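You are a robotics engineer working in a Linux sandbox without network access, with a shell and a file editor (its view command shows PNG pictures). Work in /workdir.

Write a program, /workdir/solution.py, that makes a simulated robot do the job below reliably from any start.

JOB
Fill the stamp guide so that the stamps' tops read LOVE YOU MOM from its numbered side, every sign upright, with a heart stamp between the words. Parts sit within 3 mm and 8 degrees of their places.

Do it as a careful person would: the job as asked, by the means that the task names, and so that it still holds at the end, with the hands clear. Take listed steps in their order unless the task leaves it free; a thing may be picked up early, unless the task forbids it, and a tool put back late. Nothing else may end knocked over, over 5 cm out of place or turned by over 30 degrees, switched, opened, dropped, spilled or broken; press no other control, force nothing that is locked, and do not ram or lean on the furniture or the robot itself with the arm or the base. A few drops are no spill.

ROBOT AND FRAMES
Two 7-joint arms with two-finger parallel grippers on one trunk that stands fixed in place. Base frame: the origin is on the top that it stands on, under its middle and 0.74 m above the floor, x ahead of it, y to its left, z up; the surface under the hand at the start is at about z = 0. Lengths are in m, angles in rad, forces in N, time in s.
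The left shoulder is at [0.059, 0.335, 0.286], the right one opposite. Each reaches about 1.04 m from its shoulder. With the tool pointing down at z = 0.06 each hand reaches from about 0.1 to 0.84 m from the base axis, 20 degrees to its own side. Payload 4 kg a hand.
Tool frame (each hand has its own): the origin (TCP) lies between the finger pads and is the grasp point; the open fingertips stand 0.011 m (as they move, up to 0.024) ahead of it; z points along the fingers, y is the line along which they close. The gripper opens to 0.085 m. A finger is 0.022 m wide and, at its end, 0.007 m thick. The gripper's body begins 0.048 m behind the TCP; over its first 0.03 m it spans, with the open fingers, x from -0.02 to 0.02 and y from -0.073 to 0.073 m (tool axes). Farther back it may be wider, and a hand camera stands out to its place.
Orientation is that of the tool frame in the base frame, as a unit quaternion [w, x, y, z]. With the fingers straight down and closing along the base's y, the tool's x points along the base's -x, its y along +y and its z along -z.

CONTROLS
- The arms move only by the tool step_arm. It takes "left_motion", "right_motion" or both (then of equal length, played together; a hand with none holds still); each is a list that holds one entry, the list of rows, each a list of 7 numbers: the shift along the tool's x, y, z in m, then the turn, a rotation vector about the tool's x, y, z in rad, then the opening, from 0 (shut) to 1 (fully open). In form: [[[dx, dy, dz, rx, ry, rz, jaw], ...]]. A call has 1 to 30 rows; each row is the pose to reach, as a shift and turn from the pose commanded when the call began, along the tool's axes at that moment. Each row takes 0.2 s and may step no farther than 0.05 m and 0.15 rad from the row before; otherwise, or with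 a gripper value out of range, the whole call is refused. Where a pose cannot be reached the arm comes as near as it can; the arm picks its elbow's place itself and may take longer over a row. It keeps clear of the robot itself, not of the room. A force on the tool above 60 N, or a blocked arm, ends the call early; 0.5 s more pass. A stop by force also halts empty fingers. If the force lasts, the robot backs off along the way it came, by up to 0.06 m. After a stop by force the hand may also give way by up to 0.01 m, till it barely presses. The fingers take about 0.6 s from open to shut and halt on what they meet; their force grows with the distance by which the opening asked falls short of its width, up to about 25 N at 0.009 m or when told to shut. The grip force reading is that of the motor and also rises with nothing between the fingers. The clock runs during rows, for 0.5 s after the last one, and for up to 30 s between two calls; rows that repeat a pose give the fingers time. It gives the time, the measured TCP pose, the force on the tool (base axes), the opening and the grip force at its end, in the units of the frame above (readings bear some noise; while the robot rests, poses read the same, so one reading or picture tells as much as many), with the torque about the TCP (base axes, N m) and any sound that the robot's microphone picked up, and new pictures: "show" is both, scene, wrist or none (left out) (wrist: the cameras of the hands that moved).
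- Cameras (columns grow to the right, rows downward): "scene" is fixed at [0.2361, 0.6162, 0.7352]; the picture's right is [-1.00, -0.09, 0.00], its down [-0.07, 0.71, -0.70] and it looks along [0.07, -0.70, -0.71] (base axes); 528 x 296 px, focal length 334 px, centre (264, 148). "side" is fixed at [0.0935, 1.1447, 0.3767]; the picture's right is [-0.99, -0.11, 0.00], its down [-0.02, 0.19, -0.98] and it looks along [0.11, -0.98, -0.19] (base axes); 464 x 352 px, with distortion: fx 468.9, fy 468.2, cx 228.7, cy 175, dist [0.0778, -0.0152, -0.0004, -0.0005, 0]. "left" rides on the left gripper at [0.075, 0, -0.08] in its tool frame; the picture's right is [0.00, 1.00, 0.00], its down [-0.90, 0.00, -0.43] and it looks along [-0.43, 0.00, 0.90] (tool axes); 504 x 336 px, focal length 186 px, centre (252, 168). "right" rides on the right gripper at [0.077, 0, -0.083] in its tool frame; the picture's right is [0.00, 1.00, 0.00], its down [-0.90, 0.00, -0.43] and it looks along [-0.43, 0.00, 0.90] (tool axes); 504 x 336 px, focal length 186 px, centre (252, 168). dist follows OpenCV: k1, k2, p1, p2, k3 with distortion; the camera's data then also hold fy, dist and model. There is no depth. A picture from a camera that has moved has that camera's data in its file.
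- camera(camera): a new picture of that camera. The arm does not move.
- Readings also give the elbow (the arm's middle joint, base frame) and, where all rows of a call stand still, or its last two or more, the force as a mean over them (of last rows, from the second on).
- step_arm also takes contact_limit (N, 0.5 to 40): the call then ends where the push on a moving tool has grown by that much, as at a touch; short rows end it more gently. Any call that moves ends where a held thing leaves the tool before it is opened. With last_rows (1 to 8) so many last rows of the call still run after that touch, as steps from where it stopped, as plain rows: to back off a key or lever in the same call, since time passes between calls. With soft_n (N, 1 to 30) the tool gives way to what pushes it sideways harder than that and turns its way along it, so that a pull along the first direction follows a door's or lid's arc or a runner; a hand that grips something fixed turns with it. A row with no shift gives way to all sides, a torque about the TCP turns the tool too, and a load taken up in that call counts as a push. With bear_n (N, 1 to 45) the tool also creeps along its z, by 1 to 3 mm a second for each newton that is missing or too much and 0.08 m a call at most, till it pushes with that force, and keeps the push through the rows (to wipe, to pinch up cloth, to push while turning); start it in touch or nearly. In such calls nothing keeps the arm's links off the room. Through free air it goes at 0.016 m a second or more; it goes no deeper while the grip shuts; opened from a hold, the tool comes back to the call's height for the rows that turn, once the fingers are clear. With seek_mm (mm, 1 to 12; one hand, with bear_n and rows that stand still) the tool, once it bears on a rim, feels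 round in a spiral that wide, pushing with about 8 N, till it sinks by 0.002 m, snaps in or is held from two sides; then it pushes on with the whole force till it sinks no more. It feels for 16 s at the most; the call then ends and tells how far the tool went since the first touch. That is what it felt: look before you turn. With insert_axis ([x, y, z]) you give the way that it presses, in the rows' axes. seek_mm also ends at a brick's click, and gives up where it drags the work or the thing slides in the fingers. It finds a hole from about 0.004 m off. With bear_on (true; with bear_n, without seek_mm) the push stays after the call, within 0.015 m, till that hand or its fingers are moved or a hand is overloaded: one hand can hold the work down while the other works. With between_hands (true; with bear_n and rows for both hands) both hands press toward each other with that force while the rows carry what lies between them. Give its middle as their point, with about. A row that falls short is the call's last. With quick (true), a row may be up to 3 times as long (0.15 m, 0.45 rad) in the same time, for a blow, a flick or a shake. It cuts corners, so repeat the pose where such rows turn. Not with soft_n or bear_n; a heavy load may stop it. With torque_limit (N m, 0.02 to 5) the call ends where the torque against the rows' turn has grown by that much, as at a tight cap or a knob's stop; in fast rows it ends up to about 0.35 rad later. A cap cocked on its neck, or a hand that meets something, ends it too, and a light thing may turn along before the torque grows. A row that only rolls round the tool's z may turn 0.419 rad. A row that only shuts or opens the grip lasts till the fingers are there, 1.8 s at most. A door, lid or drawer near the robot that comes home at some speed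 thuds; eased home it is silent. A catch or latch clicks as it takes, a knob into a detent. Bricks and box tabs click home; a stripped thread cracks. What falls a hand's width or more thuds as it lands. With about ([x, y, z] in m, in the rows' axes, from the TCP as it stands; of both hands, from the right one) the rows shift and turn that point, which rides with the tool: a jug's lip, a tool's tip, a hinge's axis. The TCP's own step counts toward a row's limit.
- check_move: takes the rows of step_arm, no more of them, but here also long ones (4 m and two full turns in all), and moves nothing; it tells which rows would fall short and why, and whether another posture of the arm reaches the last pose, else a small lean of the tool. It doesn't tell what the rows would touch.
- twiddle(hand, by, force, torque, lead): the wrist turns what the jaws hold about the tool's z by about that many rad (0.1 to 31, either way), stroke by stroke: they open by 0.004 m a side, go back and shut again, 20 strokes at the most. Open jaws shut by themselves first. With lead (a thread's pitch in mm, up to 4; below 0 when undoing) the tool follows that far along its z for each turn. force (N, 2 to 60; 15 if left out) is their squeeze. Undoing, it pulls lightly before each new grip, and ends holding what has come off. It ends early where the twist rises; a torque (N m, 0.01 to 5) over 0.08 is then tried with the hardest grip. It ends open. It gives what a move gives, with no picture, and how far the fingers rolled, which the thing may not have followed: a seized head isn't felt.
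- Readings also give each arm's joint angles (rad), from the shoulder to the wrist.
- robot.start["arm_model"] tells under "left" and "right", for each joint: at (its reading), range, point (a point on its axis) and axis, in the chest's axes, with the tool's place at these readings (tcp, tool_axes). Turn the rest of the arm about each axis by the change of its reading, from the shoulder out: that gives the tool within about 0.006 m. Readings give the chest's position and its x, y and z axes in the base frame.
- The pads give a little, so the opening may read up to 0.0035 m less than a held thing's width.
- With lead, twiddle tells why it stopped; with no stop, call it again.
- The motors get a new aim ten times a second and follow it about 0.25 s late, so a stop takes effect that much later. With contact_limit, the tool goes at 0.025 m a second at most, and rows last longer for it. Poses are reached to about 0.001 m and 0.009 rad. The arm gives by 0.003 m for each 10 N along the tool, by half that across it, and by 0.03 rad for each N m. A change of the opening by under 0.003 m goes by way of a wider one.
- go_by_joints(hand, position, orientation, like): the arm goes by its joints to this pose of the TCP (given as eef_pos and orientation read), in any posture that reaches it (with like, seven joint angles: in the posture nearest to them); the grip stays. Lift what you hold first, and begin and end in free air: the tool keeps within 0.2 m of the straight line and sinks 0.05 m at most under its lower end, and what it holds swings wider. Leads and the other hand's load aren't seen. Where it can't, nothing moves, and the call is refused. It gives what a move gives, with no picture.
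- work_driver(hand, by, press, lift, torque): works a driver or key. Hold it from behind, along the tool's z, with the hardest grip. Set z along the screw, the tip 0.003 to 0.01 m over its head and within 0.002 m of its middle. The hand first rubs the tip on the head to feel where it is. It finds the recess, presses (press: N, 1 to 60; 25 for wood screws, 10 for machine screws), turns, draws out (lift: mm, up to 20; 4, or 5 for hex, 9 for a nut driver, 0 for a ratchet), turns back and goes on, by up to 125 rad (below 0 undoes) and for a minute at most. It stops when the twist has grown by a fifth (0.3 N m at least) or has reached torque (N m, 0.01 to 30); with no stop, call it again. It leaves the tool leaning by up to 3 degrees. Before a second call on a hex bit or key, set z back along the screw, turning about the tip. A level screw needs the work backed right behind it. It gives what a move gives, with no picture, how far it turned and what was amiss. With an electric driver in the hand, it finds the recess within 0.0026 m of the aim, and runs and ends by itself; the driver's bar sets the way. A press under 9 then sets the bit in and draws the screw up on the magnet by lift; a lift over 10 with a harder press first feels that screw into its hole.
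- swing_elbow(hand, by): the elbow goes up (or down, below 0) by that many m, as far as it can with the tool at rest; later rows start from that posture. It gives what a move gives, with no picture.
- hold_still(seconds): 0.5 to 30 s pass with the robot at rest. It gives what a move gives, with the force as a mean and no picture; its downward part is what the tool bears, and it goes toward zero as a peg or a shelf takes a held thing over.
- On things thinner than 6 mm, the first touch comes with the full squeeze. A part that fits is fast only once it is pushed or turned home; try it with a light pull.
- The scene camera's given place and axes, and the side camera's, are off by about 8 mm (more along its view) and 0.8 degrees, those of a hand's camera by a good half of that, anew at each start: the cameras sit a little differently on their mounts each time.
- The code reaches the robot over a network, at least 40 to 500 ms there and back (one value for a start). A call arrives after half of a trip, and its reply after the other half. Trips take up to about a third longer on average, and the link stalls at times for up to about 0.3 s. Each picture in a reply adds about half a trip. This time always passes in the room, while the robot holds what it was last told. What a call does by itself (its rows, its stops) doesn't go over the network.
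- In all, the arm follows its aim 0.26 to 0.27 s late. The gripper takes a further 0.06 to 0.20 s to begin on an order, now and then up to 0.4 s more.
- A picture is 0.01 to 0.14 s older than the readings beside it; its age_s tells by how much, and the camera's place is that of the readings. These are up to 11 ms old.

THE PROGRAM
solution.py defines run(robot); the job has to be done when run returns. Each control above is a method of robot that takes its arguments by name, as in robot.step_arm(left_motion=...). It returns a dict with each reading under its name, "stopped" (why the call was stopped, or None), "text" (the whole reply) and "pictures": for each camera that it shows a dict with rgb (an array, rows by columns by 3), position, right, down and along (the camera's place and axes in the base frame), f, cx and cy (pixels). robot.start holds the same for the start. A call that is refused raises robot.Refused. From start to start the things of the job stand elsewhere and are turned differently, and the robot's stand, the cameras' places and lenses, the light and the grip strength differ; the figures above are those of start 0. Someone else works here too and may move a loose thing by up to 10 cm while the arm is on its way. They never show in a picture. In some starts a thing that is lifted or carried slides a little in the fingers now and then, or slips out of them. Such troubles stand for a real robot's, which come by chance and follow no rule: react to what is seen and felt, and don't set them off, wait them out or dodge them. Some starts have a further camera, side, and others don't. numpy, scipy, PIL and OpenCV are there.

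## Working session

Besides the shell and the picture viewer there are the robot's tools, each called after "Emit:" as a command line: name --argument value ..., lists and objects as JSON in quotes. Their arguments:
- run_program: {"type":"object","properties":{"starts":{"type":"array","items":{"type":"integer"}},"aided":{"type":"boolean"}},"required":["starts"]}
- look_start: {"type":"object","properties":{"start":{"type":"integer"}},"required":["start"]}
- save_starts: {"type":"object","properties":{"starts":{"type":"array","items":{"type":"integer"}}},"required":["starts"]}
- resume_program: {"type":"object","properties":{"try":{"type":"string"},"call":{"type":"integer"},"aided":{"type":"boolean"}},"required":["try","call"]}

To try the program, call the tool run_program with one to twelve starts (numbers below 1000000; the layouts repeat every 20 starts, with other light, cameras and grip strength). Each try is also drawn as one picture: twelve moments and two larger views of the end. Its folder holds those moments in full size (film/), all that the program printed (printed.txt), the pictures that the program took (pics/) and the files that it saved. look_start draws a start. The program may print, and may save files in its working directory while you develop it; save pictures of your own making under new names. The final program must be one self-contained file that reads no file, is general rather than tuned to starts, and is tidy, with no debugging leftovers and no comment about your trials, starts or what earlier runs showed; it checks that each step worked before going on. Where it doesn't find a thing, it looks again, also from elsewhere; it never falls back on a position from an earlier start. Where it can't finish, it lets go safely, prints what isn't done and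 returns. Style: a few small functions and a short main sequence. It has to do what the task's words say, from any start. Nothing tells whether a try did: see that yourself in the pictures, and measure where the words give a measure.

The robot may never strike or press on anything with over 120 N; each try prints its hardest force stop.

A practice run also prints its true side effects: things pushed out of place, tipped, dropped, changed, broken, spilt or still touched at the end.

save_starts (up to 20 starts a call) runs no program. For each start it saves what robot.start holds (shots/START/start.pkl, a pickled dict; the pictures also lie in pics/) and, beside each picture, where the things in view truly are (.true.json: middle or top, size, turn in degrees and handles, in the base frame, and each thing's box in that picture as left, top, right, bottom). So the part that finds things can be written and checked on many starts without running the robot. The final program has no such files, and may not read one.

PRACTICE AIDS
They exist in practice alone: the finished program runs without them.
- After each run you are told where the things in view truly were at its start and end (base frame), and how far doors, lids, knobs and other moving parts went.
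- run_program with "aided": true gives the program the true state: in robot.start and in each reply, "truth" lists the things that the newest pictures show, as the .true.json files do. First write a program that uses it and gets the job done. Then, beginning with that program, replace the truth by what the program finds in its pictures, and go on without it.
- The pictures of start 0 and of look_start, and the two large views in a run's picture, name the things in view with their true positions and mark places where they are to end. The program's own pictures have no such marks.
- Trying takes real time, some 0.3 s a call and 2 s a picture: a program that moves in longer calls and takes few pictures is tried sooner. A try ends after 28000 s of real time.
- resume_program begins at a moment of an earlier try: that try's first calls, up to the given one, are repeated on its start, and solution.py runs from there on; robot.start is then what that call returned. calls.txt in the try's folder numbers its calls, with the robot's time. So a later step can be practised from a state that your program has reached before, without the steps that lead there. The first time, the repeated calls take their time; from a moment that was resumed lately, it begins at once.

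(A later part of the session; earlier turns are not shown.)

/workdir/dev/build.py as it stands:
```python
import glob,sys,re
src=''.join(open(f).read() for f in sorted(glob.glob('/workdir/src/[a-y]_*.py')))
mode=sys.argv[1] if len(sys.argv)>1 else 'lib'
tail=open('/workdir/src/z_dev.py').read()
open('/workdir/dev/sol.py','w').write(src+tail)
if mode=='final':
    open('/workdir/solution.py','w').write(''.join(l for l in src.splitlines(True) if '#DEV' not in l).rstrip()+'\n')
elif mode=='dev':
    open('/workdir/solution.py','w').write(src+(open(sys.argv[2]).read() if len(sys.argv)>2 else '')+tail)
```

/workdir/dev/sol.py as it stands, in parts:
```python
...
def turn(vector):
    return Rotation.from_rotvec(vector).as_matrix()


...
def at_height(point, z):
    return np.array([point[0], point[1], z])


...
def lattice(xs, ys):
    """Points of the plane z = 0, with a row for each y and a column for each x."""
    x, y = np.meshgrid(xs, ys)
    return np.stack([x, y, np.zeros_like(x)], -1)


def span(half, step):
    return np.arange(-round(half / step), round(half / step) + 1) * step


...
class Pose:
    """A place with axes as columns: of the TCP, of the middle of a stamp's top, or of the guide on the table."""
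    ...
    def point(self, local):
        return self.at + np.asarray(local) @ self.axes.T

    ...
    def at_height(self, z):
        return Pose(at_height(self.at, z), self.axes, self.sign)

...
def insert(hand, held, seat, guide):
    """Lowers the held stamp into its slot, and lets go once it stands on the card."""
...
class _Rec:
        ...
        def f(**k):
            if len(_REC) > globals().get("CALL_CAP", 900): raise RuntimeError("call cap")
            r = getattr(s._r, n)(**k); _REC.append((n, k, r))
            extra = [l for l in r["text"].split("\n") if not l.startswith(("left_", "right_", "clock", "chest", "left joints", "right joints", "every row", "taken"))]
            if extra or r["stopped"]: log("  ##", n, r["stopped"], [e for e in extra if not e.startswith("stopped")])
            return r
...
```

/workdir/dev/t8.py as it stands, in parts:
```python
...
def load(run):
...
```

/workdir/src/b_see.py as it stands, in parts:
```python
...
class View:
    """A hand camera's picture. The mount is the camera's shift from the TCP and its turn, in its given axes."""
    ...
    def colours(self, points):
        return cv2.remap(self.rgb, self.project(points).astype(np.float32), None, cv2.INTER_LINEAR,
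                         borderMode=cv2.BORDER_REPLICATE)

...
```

Emit:
run_program --starts '[10,11,12,13,14,15,16,17,18,19]'

```text
start 10: the program ran to its end; ended at 861 s after 315 calls; force stops 0; side effects: none; picture: runs/019_start10/film.png
truly, at the start (base frame, m): letter stamp middle [0.43, 0.077, 0.027], turned 90.0 degrees; letter stamp middle [0.31, -0.303, 0.027], turned -87.0 degrees; letter stamp middle [0.43, 0.187, 0.027], turned 83.0 degrees; letter stamp middle [0.446, -0.288, 0.027], turned -46.0 degrees; heart stamp middle [0.37, 0.077, 0.027], turned -90.0 degrees; letter stamp middle [0.43, -0.413, 0.027], turned -174.0 degrees; letter stamp middle [0.31, 0.187, 0.027], turned 100.0 degrees; letter stamp middle [0.31, -0.413, 0.027], turned -6.0 degrees; heart stamp middle [0.43, 0.132, 0.027], turned -90.0 degrees; letter stamp middle [0.37, -0.358, 0.027], turned -3.0 degrees; letter stamp middle [0.375, 0.114, 0.027], turned -1.0 degrees; letter stamp middle [0.31, 0.077, 0.027], turned 6.0 degrees; letter t stamp middle [0.43, -0.358, 0.027], turned 3.0 degrees; letter r stamp middle [0.37, -0.303, 0.027], turned 172.0 degrees; letter s stamp middle [0.37, -0.413, 0.027], turned -97.0 degrees; letter d stamp middle [0.31, -0.358, 0.027], turned 89.0 degrees
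truly, at the end (base frame, m): letter stamp middle [0.347, -0.002, 0.039], turned -89.0 degrees; letter stamp middle [0.349, -0.123, 0.039], turned -89.0 degrees; letter stamp middle [0.348, -0.043, 0.039], turned -90.0 degrees; letter stamp middle [0.348, -0.063, 0.039], turned -89.0 degrees; heart stamp middle [0.349, -0.083, 0.039], turned -89.0 degrees; letter stamp middle [0.349, -0.102, 0.039], turned -89.0 degrees; letter stamp middle [0.35, -0.203, 0.039], turned -89.0 degrees; letter stamp middle [0.349, -0.142, 0.039], turned -89.0 degrees; heart stamp middle [0.35, -0.163, 0.039], turned -89.0 degrees; letter stamp middle [0.35, -0.183, 0.039], turned -89.0 degrees; letter stamp middle [0.348, -0.023, 0.039], turned -89.0 degrees; letter stamp middle [0.35, -0.223, 0.039], turned -89.0 degrees; letter t stamp middle [0.43, -0.358, 0.027], turned 3.0 degrees; letter s stamp middle [0.37, -0.413, 0.027], turned -97.0 degrees; pink t-shirt middle [0.326, 0.427, 0.032], its own corners (two of the hem, then the upper outer ends) [[0.241, 0.412, 0.002], [0.318, 0.431, 0.001], [0.374, 0.328, 0.001], [0.269, 0.5, 0.001]], the middle of its top edge [0.415, 0.399, 0.002], 20% lying open; letter r stamp middle [0.37, -0.303, 0.027], turned 172.0 degrees
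A step did not work: stopped in row 16 (right hand): the held thing left the tool; the commanded pose is now the measured one
A step did not work: stopped in row 2 (left hand): the held thing left the tool; the commanded pose is now the measured one

start 11: the program ran to its end; ended at 658 s after 243 calls; force stops 0; side effects: none; picture: runs/019_start11/film.png
truly, at the start (base frame, m): letter stamp middle [0.43, 0.127, 0.027], turned 90.0 degrees; letter stamp middle [0.31, -0.253, 0.027], turned -87.0 degrees; letter stamp middle [0.43, 0.237, 0.027], turned 83.0 degrees; letter stamp middle [0.43, -0.253, 0.027], turned -84.0 degrees; heart stamp middle [0.37, 0.127, 0.027], turned -90.0 degrees; letter stamp middle [0.446, -0.362, 0.027], turned -87.0 degrees; letter stamp middle [0.32, 0.222, 0.027], turned 124.0 degrees; letter stamp middle [0.31, -0.363, 0.027], turned -6.0 degrees; heart stamp middle [0.444, 0.18, 0.027], turned -134.0 degrees; letter stamp middle [0.386, -0.292, 0.027], turned -168.0 degrees; letter stamp middle [0.379, 0.188, 0.027], turned 138.0 degrees; letter stamp middle [0.31, 0.127, 0.027], turned 6.0 degrees; letter t stamp middle [0.43, -0.308, 0.027], turned 3.0 degrees; letter r stamp middle [0.37, -0.253, 0.027], turned 172.0 degrees; letter n stamp middle [0.37, 0.237, 0.027], turned -82.0 degrees; letter s stamp middle [0.37, -0.363, 0.027], turned -97.0 degrees
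truly, at the end (base frame, m): letter stamp middle [0.35, 0.047, 0.039], turned -90.0 degrees; letter stamp middle [0.35, -0.073, 0.039], turned -90.0 degrees; letter stamp middle [0.35, 0.007, 0.039], turned -90.0 degrees; letter stamp middle [0.35, -0.013, 0.039], turned -90.0 degrees; heart stamp middle [0.35, -0.033, 0.039], turned -90.0 degrees; letter stamp middle [0.35, -0.053, 0.039], turned -90.0 degrees; letter stamp middle [0.35, -0.153, 0.039], turned -90.0 degrees; letter stamp middle [0.35, -0.093, 0.039], turned -90.0 degrees; heart stamp middle [0.35, -0.113, 0.039], turned -90.0 degrees; letter stamp middle [0.35, -0.133, 0.039], turned -90.0 degrees; letter stamp middle [0.35, 0.027, 0.039], turned -90.0 degrees; letter stamp middle [0.35, -0.173, 0.039], turned -90.0 degrees; letter s stamp middle [0.37, -0.363, 0.027], turned -97.0 degrees; letter t stamp middle [0.43, -0.308, 0.027], turned 3.0 degrees; pink t-shirt middle [0.326, 0.477, 0.032], its own corners (two of the hem, then the upper outer ends) [[0.24, 0.462, 0.002], [0.318, 0.481, 0.001], [0.374, 0.378, 0.001], [0.269, 0.55, 0.001]], the middle of its top edge [0.415, 0.449, 0.002], 20% lying open; letter d stamp middle [0.31, -0.308, 0.027], turned 89.0 degrees

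start 12: the program ran to its end; ended at 697 s after 279 calls; force stops 0; side effects: none; picture: runs/019_start12/film.png
truly, at the start (base frame, m): letter stamp middle [0.377, 0.197, 0.027], turned 60.0 degrees; letter stamp middle [0.273, -0.223, 0.027], turned -25.0 degrees; letter stamp middle [0.38, 0.287, 0.027], turned 83.0 degrees; letter stamp middle [0.38, -0.203, 0.027], turned -84.0 degrees; heart stamp middle [0.32, 0.177, 0.027], turned -90.0 degrees; letter stamp middle [0.38, -0.313, 0.027], turned -174.0 degrees; letter stamp middle [0.26, 0.27, 0.027], turned 116.0 degrees; letter stamp middle [0.26, -0.313, 0.027], turned -6.0 degrees; heart stamp middle [0.38, 0.232, 0.027], turned -90.0 degrees; letter stamp middle [0.32, -0.258, 0.027], turned -3.0 degrees; letter stamp middle [0.301, 0.216, 0.027], turned 118.0 degrees; letter stamp middle [0.26, 0.177, 0.027], turned 6.0 degrees; letter t stamp middle [0.38, -0.258, 0.027], turned 3.0 degrees; letter r stamp middle [0.32, -0.203, 0.027], turned 172.0 degrees; letter n stamp middle [0.32, 0.287, 0.027], turned -82.0 degrees; letter a stamp middle [0.26, 0.232, 0.027], turned 83.0 degrees
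truly, at the end (base frame, m): letter stamp middle [0.3, 0.097, 0.039], turned -90.0 degrees; letter stamp middle [0.3, -0.023, 0.039], turned -90.0 degrees; letter stamp middle [0.3, 0.057, 0.039], turned -90.0 degrees; letter stamp middle [0.3, 0.037, 0.039], turned -90.0 degrees; heart stamp middle [0.3, 0.018, 0.039], turned -90.0 degrees; letter stamp middle [0.3, -0.003, 0.039], turned -90.0 degrees; letter stamp middle [0.3, -0.102, 0.039], turned -90.0 degrees; letter stamp middle [0.3, -0.043, 0.039], turned -90.0 degrees; heart stamp middle [0.3, -0.063, 0.039], turned -90.0 degrees; letter stamp middle [0.3, -0.083, 0.039], turned -90.0 degrees; letter stamp middle [0.3, 0.077, 0.039], turned -90.0 degrees; letter stamp middle [0.3, -0.123, 0.039], turned -90.0 degrees; letter s stamp middle [0.32, -0.313, 0.027], turned -97.0 degrees; letter t stamp middle [0.38, -0.258, 0.027], turned 3.0 degrees; letter n stamp middle [0.32, 0.287, 0.027], turned -82.0 degrees; letter d stamp middle [0.26, -0.258, 0.027], turned 89.0 degrees

start 13: the program ran to its end; ended at 704 s after 283 calls; force stops 0; side effects: none; picture: runs/019_start13/film.png
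truly, at the start (base frame, m): letter stamp middle [0.367, 0.11, 0.027], turned -175.0 degrees; letter stamp middle [0.26, -0.253, 0.027], turned -87.0 degrees; letter stamp middle [0.38, 0.237, 0.027], turned 83.0 degrees; letter stamp middle [0.38, -0.253, 0.027], turned -84.0 degrees; heart stamp middle [0.32, 0.127, 0.027], turned -90.0 degrees; letter stamp middle [0.362, -0.346, 0.027], turned 179.0 degrees; letter stamp middle [0.26, 0.237, 0.027], turned 100.0 degrees; letter stamp middle [0.258, -0.351, 0.027], turned 91.0 degrees; heart stamp middle [0.38, 0.182, 0.027], turned -90.0 degrees; letter stamp middle [0.32, -0.308, 0.027], turned -3.0 degrees; letter stamp middle [0.335, 0.165, 0.027], turned -170.0 degrees; letter stamp middle [0.26, 0.127, 0.027], turned 6.0 degrees; letter t stamp middle [0.38, -0.308, 0.027], turned 3.0 degrees; letter r stamp middle [0.32, -0.253, 0.027], turned 172.0 degrees; letter s stamp middle [0.32, -0.363, 0.027], turned -97.0 degrees; letter d stamp middle [0.26, -0.308, 0.027], turned 89.0 degrees
truly, at the end (base frame, m): letter stamp middle [0.3, 0.047, 0.039], turned -90.0 degrees; letter stamp middle [0.3, -0.073, 0.039], turned -90.0 degrees; letter stamp middle [0.3, 0.007, 0.039], turned -90.0 degrees; letter stamp middle [0.3, -0.013, 0.039], turned -90.0 degrees; heart stamp middle [0.3, -0.033, 0.039], turned -90.0 degrees; letter stamp middle [0.3, -0.053, 0.039], turned -90.0 degrees; letter stamp middle [0.3, -0.153, 0.039], turned -90.0 degrees; letter stamp middle [0.3, -0.093, 0.039], turned -90.0 degrees; heart stamp middle [0.3, -0.113, 0.039], turned -90.0 degrees; letter stamp middle [0.3, -0.133, 0.039], turned -90.0 degrees; letter stamp middle [0.3, 0.027, 0.039], turned -90.0 degrees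; letter stamp middle [0.3, -0.173, 0.039], turned -90.0 degrees; letter t stamp middle [0.38, -0.308, 0.027], turned 3.0 degrees; letter s stamp middle [0.32, -0.363, 0.027], turned -97.0 degrees; pink t-shirt middle [0.276, 0.477, 0.032], its own corners (two of the hem, then the upper outer ends) [[0.19, 0.462, 0.002], [0.268, 0.481, 0.001], [0.324, 0.378, 0.001], [0.219, 0.55, 0.001]], the middle of its top edge [0.365, 0.449, 0.002], 20% lying open; letter r stamp middle [0.32, -0.253, 0.027], turned 172.0 degrees

start 14: the program ran to its end; ended at 738 s after 286 calls; force stops 0; side effects: none; picture: runs/019_start14/film.png
truly, at the start (base frame, m): letter stamp middle [0.38, 0.127, 0.027], turned 90.0 degrees; letter stamp middle [0.278, -0.258, 0.027], turned 40.0 degrees; letter stamp middle [0.38, 0.237, 0.027], turned 83.0 degrees; letter stamp middle [0.38, -0.253, 0.027], turned -84.0 degrees; heart stamp middle [0.306, 0.118, 0.027], turned -46.0 degrees; letter stamp middle [0.38, -0.363, 0.027], turned -174.0 degrees; letter stamp middle [0.26, 0.237, 0.027], turned 100.0 degrees; letter stamp middle [0.26, -0.363, 0.027], turned -6.0 degrees; heart stamp middle [0.38, 0.182, 0.027], turned -90.0 degrees; letter stamp middle [0.32, -0.308, 0.027], turned -3.0 degrees; letter stamp middle [0.32, 0.182, 0.027], turned 85.0 degrees; letter stamp middle [0.26, 0.127, 0.027], turned 6.0 degrees; letter t stamp middle [0.38, -0.308, 0.027], turned 3.0 degrees; letter r stamp middle [0.32, -0.253, 0.027], turned 172.0 degrees; letter s stamp middle [0.32, -0.363, 0.027], turned -97.0 degrees; letter n stamp middle [0.32, 0.237, 0.027], turned -82.0 degrees
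truly, at the end (base frame, m): letter stamp middle [0.3, 0.047, 0.039], turned -90.0 degrees; letter stamp middle [0.3, -0.073, 0.039], turned -90.0 degrees; letter stamp middle [0.3, 0.007, 0.039], turned -90.0 degrees; letter stamp middle [0.3, -0.013, 0.039], turned -90.0 degrees; heart stamp middle [0.3, -0.033, 0.039], turned -90.0 degrees; letter stamp middle [0.3, -0.053, 0.039], turned -90.0 degrees; letter stamp middle [0.3, -0.153, 0.039], turned -90.0 degrees; letter stamp middle [0.3, -0.093, 0.039], turned -91.0 degrees; heart stamp middle [0.3, -0.113, 0.039], turned -90.0 degrees; letter stamp middle [0.3, -0.133, 0.039], turned -90.0 degrees; letter stamp middle [0.3, 0.027, 0.039], turned -90.0 degrees; letter stamp middle [0.3, -0.173, 0.039], turned -90.0 degrees; letter t stamp middle [0.38, -0.308, 0.027], turned 3.0 degrees; letter s stamp middle [0.32, -0.363, 0.027], turned -97.0 degrees; pink t-shirt middle [0.276, 0.477, 0.032], its own corners (two of the hem, then the upper outer ends) [[0.19, 0.462, 0.002], [0.268, 0.481, 0.001], [0.324, 0.378, 0.001], [0.219, 0.55, 0.001]], the middle of its top edge [0.365, 0.449, 0.002], 20% lying open; letter r stamp middle [0.32, -0.253, 0.027], turned 172.0 degrees

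start 15: the program ran to its end; ended at 1281 s after 468 calls; force stops 0; side effects: none; picture: runs/019_start15/film.png
truly, at the start (base frame, m): letter stamp middle [0.43, 0.127, 0.027], turned 90.0 degrees; letter stamp middle [0.314, -0.26, 0.027], turned 48.0 degrees; letter stamp middle [0.43, 0.237, 0.027], turned 83.0 degrees; letter stamp middle [0.43, -0.253, 0.027], turned -84.0 degrees; heart stamp middle [0.37, 0.127, 0.027], turned -90.0 degrees; letter stamp middle [0.43, -0.363, 0.027], turned -174.0 degrees; letter stamp middle [0.31, 0.237, 0.027], turned 100.0 degrees; letter stamp middle [0.31, -0.363, 0.027], turned -6.0 degrees; heart stamp middle [0.43, 0.182, 0.027], turned -90.0 degrees; letter stamp middle [0.37, -0.308, 0.027], turned -3.0 degrees; letter stamp middle [0.37, 0.182, 0.027], turned 85.0 degrees; letter stamp middle [0.31, 0.127, 0.027], turned 6.0 degrees; letter t stamp middle [0.43, -0.308, 0.027], turned 3.0 degrees; letter r stamp middle [0.37, -0.253, 0.027], turned 172.0 degrees; letter n stamp middle [0.37, 0.237, 0.027], turned -82.0 degrees; letter a stamp middle [0.31, 0.182, 0.027], turned 83.0 degrees
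truly, at the end (base frame, m): letter stamp middle [0.348, 0.047, 0.039], turned -89.0 degrees; letter stamp middle [0.349, -0.073, 0.039], turned -90.0 degrees; letter stamp middle [0.349, 0.007, 0.039], turned -89.0 degrees; letter stamp middle [0.349, -0.013, 0.039], turned -90.0 degrees; heart stamp middle [0.348, -0.033, 0.039], turned -89.0 degrees; letter stamp middle [0.348, -0.053, 0.039], turned -89.0 degrees; letter stamp middle [0.35, -0.153, 0.039], turned -89.0 degrees; letter stamp middle [0.349, -0.092, 0.039], turned -89.0 degrees; heart stamp middle [0.349, -0.113, 0.039], turned -90.0 degrees; letter stamp middle [0.349, -0.133, 0.039], turned -90.0 degrees; letter stamp middle [0.348, 0.027, 0.039], turned -90.0 degrees; letter stamp middle [0.35, -0.173, 0.039], turned -89.0 degrees; letter s stamp middle [0.37, -0.363, 0.027], turned -97.0 degrees; letter t stamp middle [0.43, -0.308, 0.027], turned 3.0 degrees; pink t-shirt middle [0.326, 0.477, 0.032], its own corners (two of the hem, then the upper outer ends) [[0.24, 0.462, 0.002], [0.318, 0.481, 0.001], [0.374, 0.378, 0.001], [0.269, 0.55, 0.001]], the middle of its top edge [0.415, 0.449, 0.002], 20% lying open; letter d stamp middle [0.31, -0.308, 0.027], turned 89.0 degrees
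A step did not work: stopped in row 2 (left hand): the held thing left the tool; the commanded pose is now the measured one
A step did not work: the stamp has slid in the fingers
A step did not work: stopped in row 17 (left hand): the held thing left the tool; the commanded pose is now the measured one
A step did not work: the stamp has slid in the fingers

start 16: the program ran to its end; ended at 777 s after 290 calls; force stops 0; side effects: none; picture: runs/019_start16/film.png
truly, at the start (base frame, m): letter stamp middle [0.38, 0.127, 0.027], turned 90.0 degrees; letter stamp middle [0.26, -0.253, 0.027], turned -87.0 degrees; letter stamp middle [0.38, 0.237, 0.027], turned 83.0 degrees; letter stamp middle [0.38, -0.253, 0.027], turned -84.0 degrees; heart stamp middle [0.32, 0.127, 0.027], turned -90.0 degrees; letter stamp middle [0.38, -0.363, 0.027], turned -174.0 degrees; letter stamp middle [0.26, 0.237, 0.027], turned 100.0 degrees; letter stamp middle [0.26, -0.363, 0.027], turned -6.0 degrees; heart stamp middle [0.374, 0.162, 0.027], turned 179.0 degrees; letter stamp middle [0.32, -0.308, 0.027], turned -3.0 degrees; letter stamp middle [0.32, 0.182, 0.027], turned 85.0 degrees; letter stamp middle [0.26, 0.127, 0.027], turned 6.0 degrees; letter n stamp middle [0.32, 0.237, 0.027], turned -82.0 degrees; letter a stamp middle [0.26, 0.182, 0.027], turned 83.0 degrees; letter t stamp middle [0.38, -0.308, 0.027], turned 3.0 degrees; letter s stamp middle [0.32, -0.363, 0.027], turned -97.0 degrees
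truly, at the end (base frame, m): letter stamp middle [0.3, 0.047, 0.039], turned -90.0 degrees; letter stamp middle [0.3, -0.073, 0.039], turned -90.0 degrees; letter stamp middle [0.3, 0.007, 0.039], turned -91.0 degrees; letter stamp middle [0.3, -0.013, 0.039], turned -90.0 degrees; heart stamp middle [0.3, -0.033, 0.039], turned -91.0 degrees; letter stamp middle [0.3, -0.053, 0.039], turned -90.0 degrees; letter stamp middle [0.3, -0.153, 0.039], turned -90.0 degrees; letter stamp middle [0.3, -0.093, 0.039], turned -90.0 degrees; heart stamp middle [0.3, -0.113, 0.039], turned -90.0 degrees; letter stamp middle [0.301, -0.133, 0.039], turned -90.0 degrees; letter stamp middle [0.3, 0.027, 0.039], turned -90.0 degrees; letter stamp middle [0.3, -0.173, 0.039], turned -90.0 degrees; letter t stamp middle [0.38, -0.308, 0.027], turned 3.0 degrees; letter s stamp middle [0.32, -0.363, 0.027], turned -97.0 degrees; pink t-shirt middle [0.276, 0.477, 0.032], its own corners (two of the hem, then the upper outer ends) [[0.19, 0.462, 0.002], [0.268, 0.481, 0.001], [0.324, 0.378, 0.001], [0.219, 0.55, 0.001]], the middle of its top edge [0.365, 0.449, 0.002], 20% lying open; letter r stamp middle [0.32, -0.253, 0.027], turned 172.0 degrees

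start 17: the program ran to its end; ended at 1228 s after 461 calls; force stops 0; side effects: none; picture: runs/019_start17/film.png
truly, at the start (base frame, m): letter stamp middle [0.38, 0.077, 0.027], turned 90.0 degrees; letter stamp middle [0.277, -0.312, 0.027], turned 17.0 degrees; letter stamp middle [0.38, 0.187, 0.027], turned 83.0 degrees; letter stamp middle [0.38, -0.303, 0.027], turned -84.0 degrees; heart stamp middle [0.323, 0.06, 0.027], turned -160.0 degrees; letter stamp middle [0.38, -0.413, 0.027], turned -174.0 degrees; letter stamp middle [0.26, 0.187, 0.027], turned 100.0 degrees; letter stamp middle [0.26, -0.413, 0.027], turned -6.0 degrees; heart stamp middle [0.381, 0.119, 0.027], turned -62.0 degrees; letter stamp middle [0.305, -0.376, 0.027], turned 172.0 degrees; letter stamp middle [0.32, 0.132, 0.027], turned 85.0 degrees; letter stamp middle [0.26, 0.077, 0.027], turned 6.0 degrees; letter r stamp middle [0.32, -0.303, 0.027], turned 172.0 degrees; letter t stamp middle [0.38, -0.358, 0.027], turned 3.0 degrees; letter d stamp middle [0.26, -0.358, 0.027], turned 89.0 degrees; letter s stamp middle [0.32, -0.413, 0.027], turned -97.0 degrees
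truly, at the end (base frame, m): letter stamp middle [0.3, -0.003, 0.039], turned -90.0 degrees; letter stamp middle [0.3, -0.123, 0.039], turned -90.0 degrees; letter stamp middle [0.3, -0.043, 0.039], turned -90.0 degrees; letter stamp middle [0.3, -0.063, 0.039], turned -90.0 degrees; heart stamp middle [0.3, -0.083, 0.039], turned -90.0 degrees; letter stamp middle [0.3, -0.103, 0.039], turned -90.0 degrees; letter stamp middle [0.299, -0.203, 0.039], turned -89.0 degrees; letter stamp middle [0.3, -0.143, 0.039], turned -90.0 degrees; heart stamp middle [0.3, -0.163, 0.039], turned -90.0 degrees; letter stamp middle [0.3, -0.183, 0.039], turned -90.0 degrees; letter stamp middle [0.3, -0.023, 0.039], turned -90.0 degrees; letter stamp middle [0.299, -0.223, 0.039], turned -90.0 degrees; letter t stamp middle [0.38, -0.358, 0.027], turned 3.0 degrees; letter s stamp middle [0.32, -0.413, 0.027], turned -97.0 degrees; letter r stamp middle [0.32, -0.303, 0.027], turned 172.0 degrees; pink t-shirt middle [0.276, 0.426, 0.032], its own corners (two of the hem, then the upper outer ends) [[0.191, 0.412, 0.002], [0.268, 0.43, 0.001], [0.324, 0.328, 0.001], [0.219, 0.5, 0.001]], the middle of its top edge [0.366, 0.399, 0.002], 20% lying open
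A step did not work: stopped in row 15 (left hand): the held thing left the tool; the commanded pose is now the measured one
A step did not work: stopped in row 12 (right hand): the held thing left the tool; the commanded pose is now the measured one
A step did not work: stopped in row 17 (right hand): the held thing left the tool; the commanded pose is now the measured one
A step did not work: stopped in row 22 (left hand): the held thing left the tool; the commanded pose is now the measured one

start 18: the program ran to its end; ended at 918 s after 371 calls; force stops 0; side effects: none; picture: runs/019_start18/film.png
truly, at the start (base frame, m): letter stamp middle [0.38, 0.177, 0.027], turned 90.0 degrees; letter stamp middle [0.26, -0.203, 0.027], turned -87.0 degrees; letter stamp middle [0.38, 0.287, 0.027], turned 83.0 degrees; letter stamp middle [0.38, -0.203, 0.027], turned -84.0 degrees; heart stamp middle [0.32, 0.177, 0.027], turned -90.0 degrees; letter stamp middle [0.372, -0.331, 0.027], turned 77.0 degrees; letter stamp middle [0.26, 0.287, 0.027], turned 100.0 degrees; letter stamp middle [0.26, -0.313, 0.027], turned -6.0 degrees; heart stamp middle [0.38, 0.232, 0.027], turned -90.0 degrees; letter stamp middle [0.32, -0.258, 0.027], turned -3.0 degrees; letter stamp middle [0.32, 0.232, 0.027], turned 85.0 degrees; letter stamp middle [0.26, 0.177, 0.027], turned 6.0 degrees; letter t stamp middle [0.38, -0.258, 0.027], turned 3.0 degrees; letter r stamp middle [0.32, -0.203, 0.027], turned 172.0 degrees; letter s stamp middle [0.32, -0.313, 0.027], turned -97.0 degrees; letter d stamp middle [0.26, -0.258, 0.027], turned 89.0 degrees
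truly, at the end (base frame, m): letter stamp middle [0.3, 0.097, 0.039], turned -90.0 degrees; letter stamp middle [0.3, -0.023, 0.039], turned -91.0 degrees; letter stamp middle [0.3, 0.057, 0.039], turned -90.0 degrees; letter stamp middle [0.3, 0.037, 0.039], turned -90.0 degrees; heart stamp middle [0.3, 0.017, 0.039], turned -90.0 degrees; letter stamp middle [0.3, -0.003, 0.039], turned -90.0 degrees; letter stamp middle [0.3, -0.103, 0.039], turned -90.0 degrees; letter stamp middle [0.3, -0.043, 0.039], turned -90.0 degrees; heart stamp middle [0.3, -0.063, 0.039], turned -90.0 degrees; letter stamp middle [0.3, -0.083, 0.039], turned -90.0 degrees; letter stamp middle [0.3, 0.077, 0.039], turned -90.0 degrees; letter stamp middle [0.3, -0.123, 0.039], turned -90.0 degrees; letter s stamp middle [0.32, -0.313, 0.027], turned -97.0 degrees; letter t stamp middle [0.38, -0.258, 0.027], turned 3.0 degrees; letter n stamp middle [0.32, 0.287, 0.027], turned -82.0 degrees; pink t-shirt middle [0.276, 0.527, 0.032], its own corners (two of the hem, then the upper outer ends) [[0.19, 0.512, 0.002], [0.268, 0.531, 0.001], [0.324, 0.428, 0.001], [0.219, 0.6, 0.001]], the middle of its top edge [0.365, 0.499, 0.002], 20% lying open
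A step did not work: stopped in row 14 (left hand): the held thing left the tool; the commanded pose is now the measured one
A step did not work: the stamp has slid in the fingers
A step did not work: the stamp has slid in the fingers

start 19: the program ran to its end; ended at 687 s after 282 calls; force stops 0; side effects: none; picture: runs/019_start19/film.png
truly, at the start (base frame, m): letter stamp middle [0.38, 0.177, 0.027], turned 90.0 degrees; letter stamp middle [0.26, -0.203, 0.027], turned -87.0 degrees; letter stamp middle [0.38, 0.287, 0.027], turned 83.0 degrees; letter stamp middle [0.397, -0.203, 0.027], turned 171.0 degrees; heart stamp middle [0.32, 0.177, 0.027], turned -90.0 degrees; letter stamp middle [0.38, -0.313, 0.027], turned -174.0 degrees; letter stamp middle [0.275, 0.279, 0.027], turned -31.0 degrees; letter stamp middle [0.26, -0.313, 0.027], turned -6.0 degrees; heart stamp middle [0.38, 0.232, 0.027], turned -90.0 degrees; letter stamp middle [0.335, -0.239, 0.027], turned 31.0 degrees; letter stamp middle [0.336, 0.252, 0.027], turned -99.0 degrees; letter stamp middle [0.26, 0.177, 0.027], turned 6.0 degrees; letter t stamp middle [0.38, -0.258, 0.027], turned 3.0 degrees; letter n stamp middle [0.32, 0.287, 0.027], turned -82.0 degrees; letter r stamp middle [0.32, -0.203, 0.027], turned 172.0 degrees; letter a stamp middle [0.26, 0.232, 0.027], turned 83.0 degrees
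truly, at the end (base frame, m): letter stamp middle [0.3, 0.097, 0.039], turned -90.0 degrees; letter stamp middle [0.3, -0.023, 0.039], turned -90.0 degrees; letter stamp middle [0.3, 0.057, 0.039], turned -90.0 degrees; letter stamp middle [0.3, 0.037, 0.039], turned -89.0 degrees; heart stamp middle [0.3, 0.017, 0.039], turned -90.0 degrees; letter stamp middle [0.3, -0.003, 0.039], turned -90.0 degrees; letter stamp middle [0.3, -0.103, 0.039], turned -90.0 degrees; letter stamp middle [0.3, -0.043, 0.039], turned -90.0 degrees; heart stamp middle [0.3, -0.063, 0.039], turned -90.0 degrees; letter stamp middle [0.3, -0.083, 0.039], turned -90.0 degrees; letter stamp middle [0.3, 0.077, 0.039], turned -90.0 degrees; letter stamp middle [0.3, -0.123, 0.039], turned -90.0 degrees; letter s stamp middle [0.32, -0.313, 0.027], turned -97.0 degrees; letter t stamp middle [0.38, -0.258, 0.027], turned 3.0 degrees; letter n stamp middle [0.32, 0.287, 0.027], turned -82.0 degrees; pink t-shirt middle [0.276, 0.527, 0.032], its own corners (two of the hem, then the upper outer ends) [[0.19, 0.512, 0.002], [0.268, 0.531, 0.001], [0.324, 0.428, 0.001], [0.219, 0.6, 0.001]], the middle of its top edge [0.365, 0.499, 0.002], 20% lying open
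```

```bash
cd /workdir && export OMP_NUM_THREADS=1 OPENBLAS_NUM_THREADS=1; ls runs/019_start10/pics | tail -20 | tr '\n' ' '; cat runs/019_start10/pics/$(ls runs/019_start10/pics | grep json | tail -1); echo; tail -5 runs/019_start10/calls.txt | cut -c1-300; cat > dev/t_end.py <<'E'
import sys,glob,json,cv2,numpy as np
sys.path.insert(0,'/workdir'); import solution as S
def view(f):
    j=json.load(open(f[:-4]+'.json')); j['rgb']=cv2.imread(f)[...,::-1]
    v=S.View(j,S.Pose(np.array(j['position']),S.DOWNWARD),0.085,np.zeros(6)); return v
rows=[]
for d in sorted(glob.glob(f'/workdir/runs/{sys.argv[1]}*')):
    fs=sorted(glob.glob(d+'/pics/*.png'),key=lambda f:int(f.split('/')[-1].split('_')[0]))
    v=view(fs[-7]); g=S.Pose(S.at_height(v.eye,0)+[0.0222,0,0],S.turn(-np.pi/2*S.UP))
    im=v.colours(g.point(S.lattice(S.span(0.15,0.0004),-S.span(0.034,0.0004))+0.058*S.UP))[...,::-1].astype(np.uint8).copy()
    cv2.putText(im,d[-7:],(3,14),0,.5,(0,255,255)); rows.append(im)
cv2.imwrite('/workdir/dev/ends.png',np.vstack([np.hstack(rows[i:i+2]) for i in range(0,len(rows),2)]))
E
python3 dev/t_end.py 019
```

```text
327_left.json 327_left.png 333_left.json 333_left.png 340_left.json 340_left.png 344_right.json 344_right.png 347_left.json 347_left.png 349_left.json 349_left.png 352_right.json 352_right.png 355_right.json 355_right.png 357_right.json 357_right.png 359_right.json 359_right.png {"position": [0.3629, -0.4127, 0.2178], "right": [1.0, -0.002, -0.0001], "down": [-0.0021, -0.9957, 0.0924], "along": [-0.0003, -0.0924, -0.9957], "f": 185.6, "cx": 252.0, "cy": 168.0, "age_s": 0.039}
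311 850.3 s step_arm
312 851.4 s step_arm
313 855.9 s step_arm
314 856.9 s step_arm
315 861.2 s step_arm
```

View /workdir/dev/ends.png

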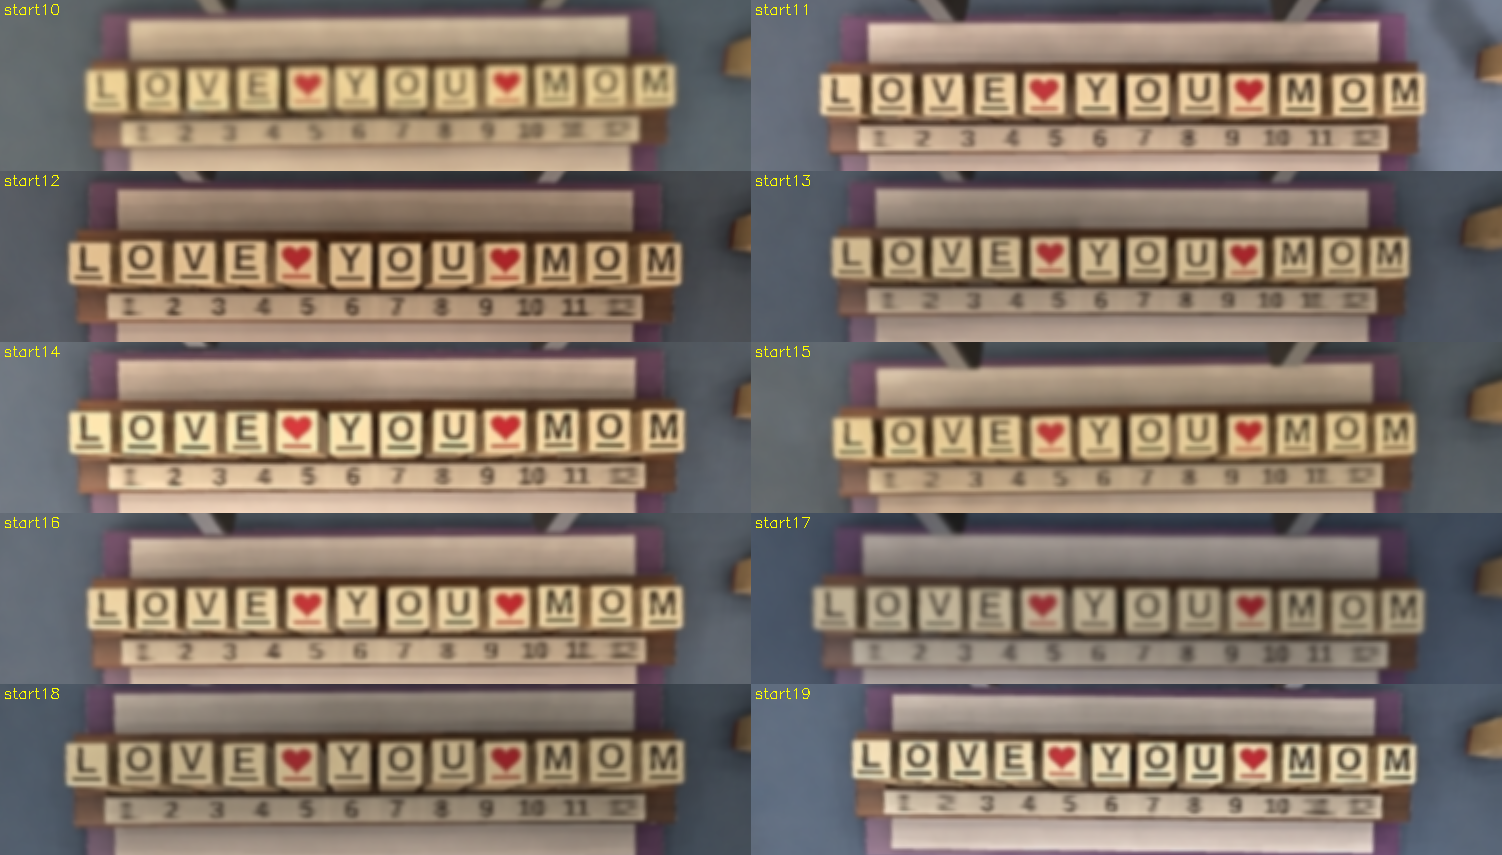

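```bash
cd /workdir && for s in 10 15; do echo == $s; ls runs/019_start$s/pics | grep png | head -40 | tr '\n' ' '; echo; awk 'NR>1{d=$2-p; if (NR>40 && NR<110) printf "%s:%.1f ", $1, d} {p=$2}' runs/019_start$s/calls.txt; echo; done; cp solution.py dev/final_v1.py; python3 dev/build.py dev
```

```text
== 10
000_left.png 000_right.png 000_scene.png 000_side.png 004_left.png 007_left.png 009_left.png 012_left.png 015_left.png 020_right.png 023_right.png 026_right.png 028_right.png 034_left.png 040_right.png 044_left.png 047_left.png 051_right.png 054_right.png 057_right.png 060_right.png 066_left.png 073_left.png 080_left.png 084_left.png 090_left.png 098_left.png 103_right.png 106_left.png 109_left.png 112_right.png 115_right.png 117_right.png 119_right.png 125_left.png 132_left.png 139_left.png 143_right.png 149_right.png 155_right.png 
41:1.1 42:7.8 43:1.1 44:6.5 45:5.0 46:1.1 47:1.2 48:1.1 49:5.1 50:1.4 51:2.0 52:5.1 53:1.0 54:1.1 55:2.0 56:1.1 57:1.6 58:1.3 59:1.8 60:1.1 61:6.7 62:1.2 63:1.1 64:6.3 65:1.5 66:2.1 67:3.4 68:1.1 69:1.8 70:1.1 71:1.2 72:8.9 73:1.3 74:1.7 75:1.0 76:7.5 77:3.6 78:1.1 79:1.0 80:3.8 81:2.2 82:1.1 83:5.4 84:1.0 85:6.1 86:2.9 87:1.0 88:5.8 89:1.1 90:7.0 91:1.0 92:6.6 93:1.0 94:6.4 95:5.2 96:0.8 97:1.3 98:1.0 99:4.8 100:1.3 101:2.4 102:5.1 103:0.8 104:1.1 105:1.8 106:1.1 107:1.7 108:1.4 109:1.7 
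== 15
000_left.png 000_right.png 000_scene.png 000_side.png 004_left.png 007_left.png 009_left.png 012_left.png 015_left.png 020_right.png 023_right.png 026_right.png 028_right.png 034_left.png 040_right.png 044_left.png 046_left.png 050_left.png 054_right.png 057_right.png 060_right.png 066_left.png 077_right.png 080_left.png 083_left.png 085_left.png 089_right.png 091_right.png 094_right.png 100_left.png 105_left.png 112_left.png 117_left.png 123_left.png 130_left.png 135_left.png 141_left.png 149_left.png 155_right.png 160_right.png 
41:1.1 42:8.8 43:1.1 44:8.0 45:5.1 46:1.1 47:1.2 48:1.1 49:3.9 50:1.3 51:2.0 52:5.1 53:1.1 54:3.5 55:3.6 56:1.2 57:1.0 58:3.9 59:2.1 60:1.1 61:5.0 62:1.1 63:5.0 64:1.1 65:8.1 66:2.7 67:1.1 68:6.5 69:1.0 70:6.8 71:1.1 72:6.7 73:5.0 74:1.5 75:1.0 76:1.2 77:5.0 78:1.2 79:1.6 80:1.2 81:1.1 82:1.8 83:1.1 84:1.6 85:1.3 86:1.5 87:1.1 88:7.7 89:1.3 90:1.3 91:1.0 92:3.8 93:1.5 94:2.2 95:5.1 96:1.2 97:1.1 98:1.8 99:1.3 100:1.6 101:1.3 102:1.7 103:1.1 104:8.9 105:1.2 106:1.3 107:1.1 108:3.9 109:1.5 
```

Emit:
run_program --starts '[10,15]' --aided true

```text
start 10: the program ran to its end; ended at 756 s after 296 calls; force stops 0; side effects: none; picture: runs/020_start10/film.png
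truly, at the start (base frame, m): letter stamp middle [0.43, 0.077, 0.027], turned 90.0 degrees; letter stamp middle [0.31, -0.303, 0.027], turned -87.0 degrees; letter stamp middle [0.43, 0.187, 0.027], turned 83.0 degrees; letter stamp middle [0.446, -0.288, 0.027], turned -46.0 degrees; heart stamp middle [0.37, 0.077, 0.027], turned -90.0 degrees; letter stamp middle [0.43, -0.413, 0.027], turned -174.0 degrees; letter stamp middle [0.31, 0.187, 0.027], turned 100.0 degrees; letter stamp middle [0.31, -0.413, 0.027], turned -6.0 degrees; heart stamp middle [0.43, 0.132, 0.027], turned -90.0 degrees; letter stamp middle [0.37, -0.358, 0.027], turned -3.0 degrees; letter stamp middle [0.375, 0.114, 0.027], turned -1.0 degrees; letter stamp middle [0.31, 0.077, 0.027], turned 6.0 degrees; letter t stamp middle [0.43, -0.358, 0.027], turned 3.0 degrees; letter r stamp middle [0.37, -0.303, 0.027], turned 172.0 degrees; letter s stamp middle [0.37, -0.413, 0.027], turned -97.0 degrees; letter d stamp middle [0.31, -0.358, 0.027], turned 89.0 degrees
truly, at the end (base frame, m): letter stamp middle [0.35, -0.003, 0.039], turned -90.0 degrees; letter stamp middle [0.35, -0.123, 0.039], turned -90.0 degrees; letter stamp middle [0.35, -0.043, 0.039], turned -90.0 degrees; letter stamp middle [0.35, -0.063, 0.039], turned -89.0 degrees; heart stamp middle [0.35, -0.083, 0.039], turned -90.0 degrees; letter stamp middle [0.35, -0.103, 0.039], turned -90.0 degrees; letter stamp middle [0.35, -0.203, 0.039], turned -90.0 degrees; letter stamp middle [0.35, -0.143, 0.039], turned -90.0 degrees; heart stamp middle [0.35, -0.163, 0.039], turned -90.0 degrees; letter stamp middle [0.35, -0.183, 0.039], turned -90.0 degrees; letter stamp middle [0.35, -0.023, 0.039], turned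 -90.0 degrees; letter stamp middle [0.351, -0.223, 0.039], turned -90.0 degrees; letter t stamp middle [0.43, -0.358, 0.027], turned 3.0 degrees; letter s stamp middle [0.37, -0.413, 0.027], turned -97.0 degrees; pink t-shirt middle [0.326, 0.427, 0.032], its own corners (two of the hem, then the upper outer ends) [[0.241, 0.412, 0.002], [0.318, 0.431, 0.001], [0.374, 0.328, 0.001], [0.269, 0.5, 0.001]], the middle of its top edge [0.415, 0.399, 0.002], 20% lying open; letter r stamp middle [0.37, -0.303, 0.027], turned 172.0 degrees
A step did not work: stopped in row 22 (right hand): the held thing left the tool; the commanded pose is now the measured one
A step did not work: stopped in row 7 (right hand): the held thing left the tool; the commanded pose is now the measured one

start 15: the program ran to its end; ended at 626 s after 247 calls; force stops 0; side effects: none; picture: runs/020_start15/film.png
truly, at the start (base frame, m): letter stamp middle [0.43, 0.127, 0.027], turned 90.0 degrees; letter stamp middle [0.314, -0.26, 0.027], turned 48.0 degrees; letter stamp middle [0.43, 0.237, 0.027], turned 83.0 degrees; letter stamp middle [0.43, -0.253, 0.027], turned -84.0 degrees; heart stamp middle [0.37, 0.127, 0.027], turned -90.0 degrees; letter stamp middle [0.43, -0.363, 0.027], turned -174.0 degrees; letter stamp middle [0.31, 0.237, 0.027], turned 100.0 degrees; letter stamp middle [0.31, -0.363, 0.027], turned -6.0 degrees; heart stamp middle [0.43, 0.182, 0.027], turned -90.0 degrees; letter stamp middle [0.37, -0.308, 0.027], turned -3.0 degrees; letter stamp middle [0.37, 0.182, 0.027], turned 85.0 degrees; letter stamp middle [0.31, 0.127, 0.027], turned 6.0 degrees; letter t stamp middle [0.43, -0.308, 0.027], turned 3.0 degrees; letter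 r stamp middle [0.37, -0.253, 0.027], turned 172.0 degrees; letter n stamp middle [0.37, 0.237, 0.027], turned -82.0 degrees; letter a stamp middle [0.31, 0.182, 0.027], turned 83.0 degrees
truly, at the end (base frame, m): letter stamp middle [0.35, 0.047, 0.039], turned -90.0 degrees; letter stamp middle [0.35, -0.073, 0.039], turned -91.0 degrees; letter stamp middle [0.35, 0.007, 0.039], turned -90.0 degrees; letter stamp middle [0.35, -0.013, 0.039], turned -90.0 degrees; heart stamp middle [0.35, -0.033, 0.039], turned -90.0 degrees; letter stamp middle [0.35, -0.053, 0.039], turned -90.0 degrees; letter stamp middle [0.35, -0.153, 0.039], turned -90.0 degrees; letter stamp middle [0.35, -0.093, 0.039], turned -90.0 degrees; heart stamp middle [0.35, -0.113, 0.039], turned -90.0 degrees; letter stamp middle [0.35, -0.133, 0.039], turned -90.0 degrees; letter stamp middle [0.35, 0.027, 0.039], turned -90.0 degrees; letter stamp middle [0.35, -0.173, 0.039], turned -90.0 degrees; letter s stamp middle [0.37, -0.363, 0.027], turned -97.0 degrees; letter t stamp middle [0.43, -0.308, 0.027], turned 3.0 degrees; pink t-shirt middle [0.326, 0.477, 0.032], its own corners (two of the hem, then the upper outer ends) [[0.24, 0.462, 0.002], [0.318, 0.481, 0.001], [0.374, 0.378, 0.001], [0.269, 0.55, 0.001]], the middle of its top edge [0.415, 0.449, 0.002], 20% lying open; letter d stamp middle [0.31, -0.308, 0.027], turned 89.0 degrees
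```

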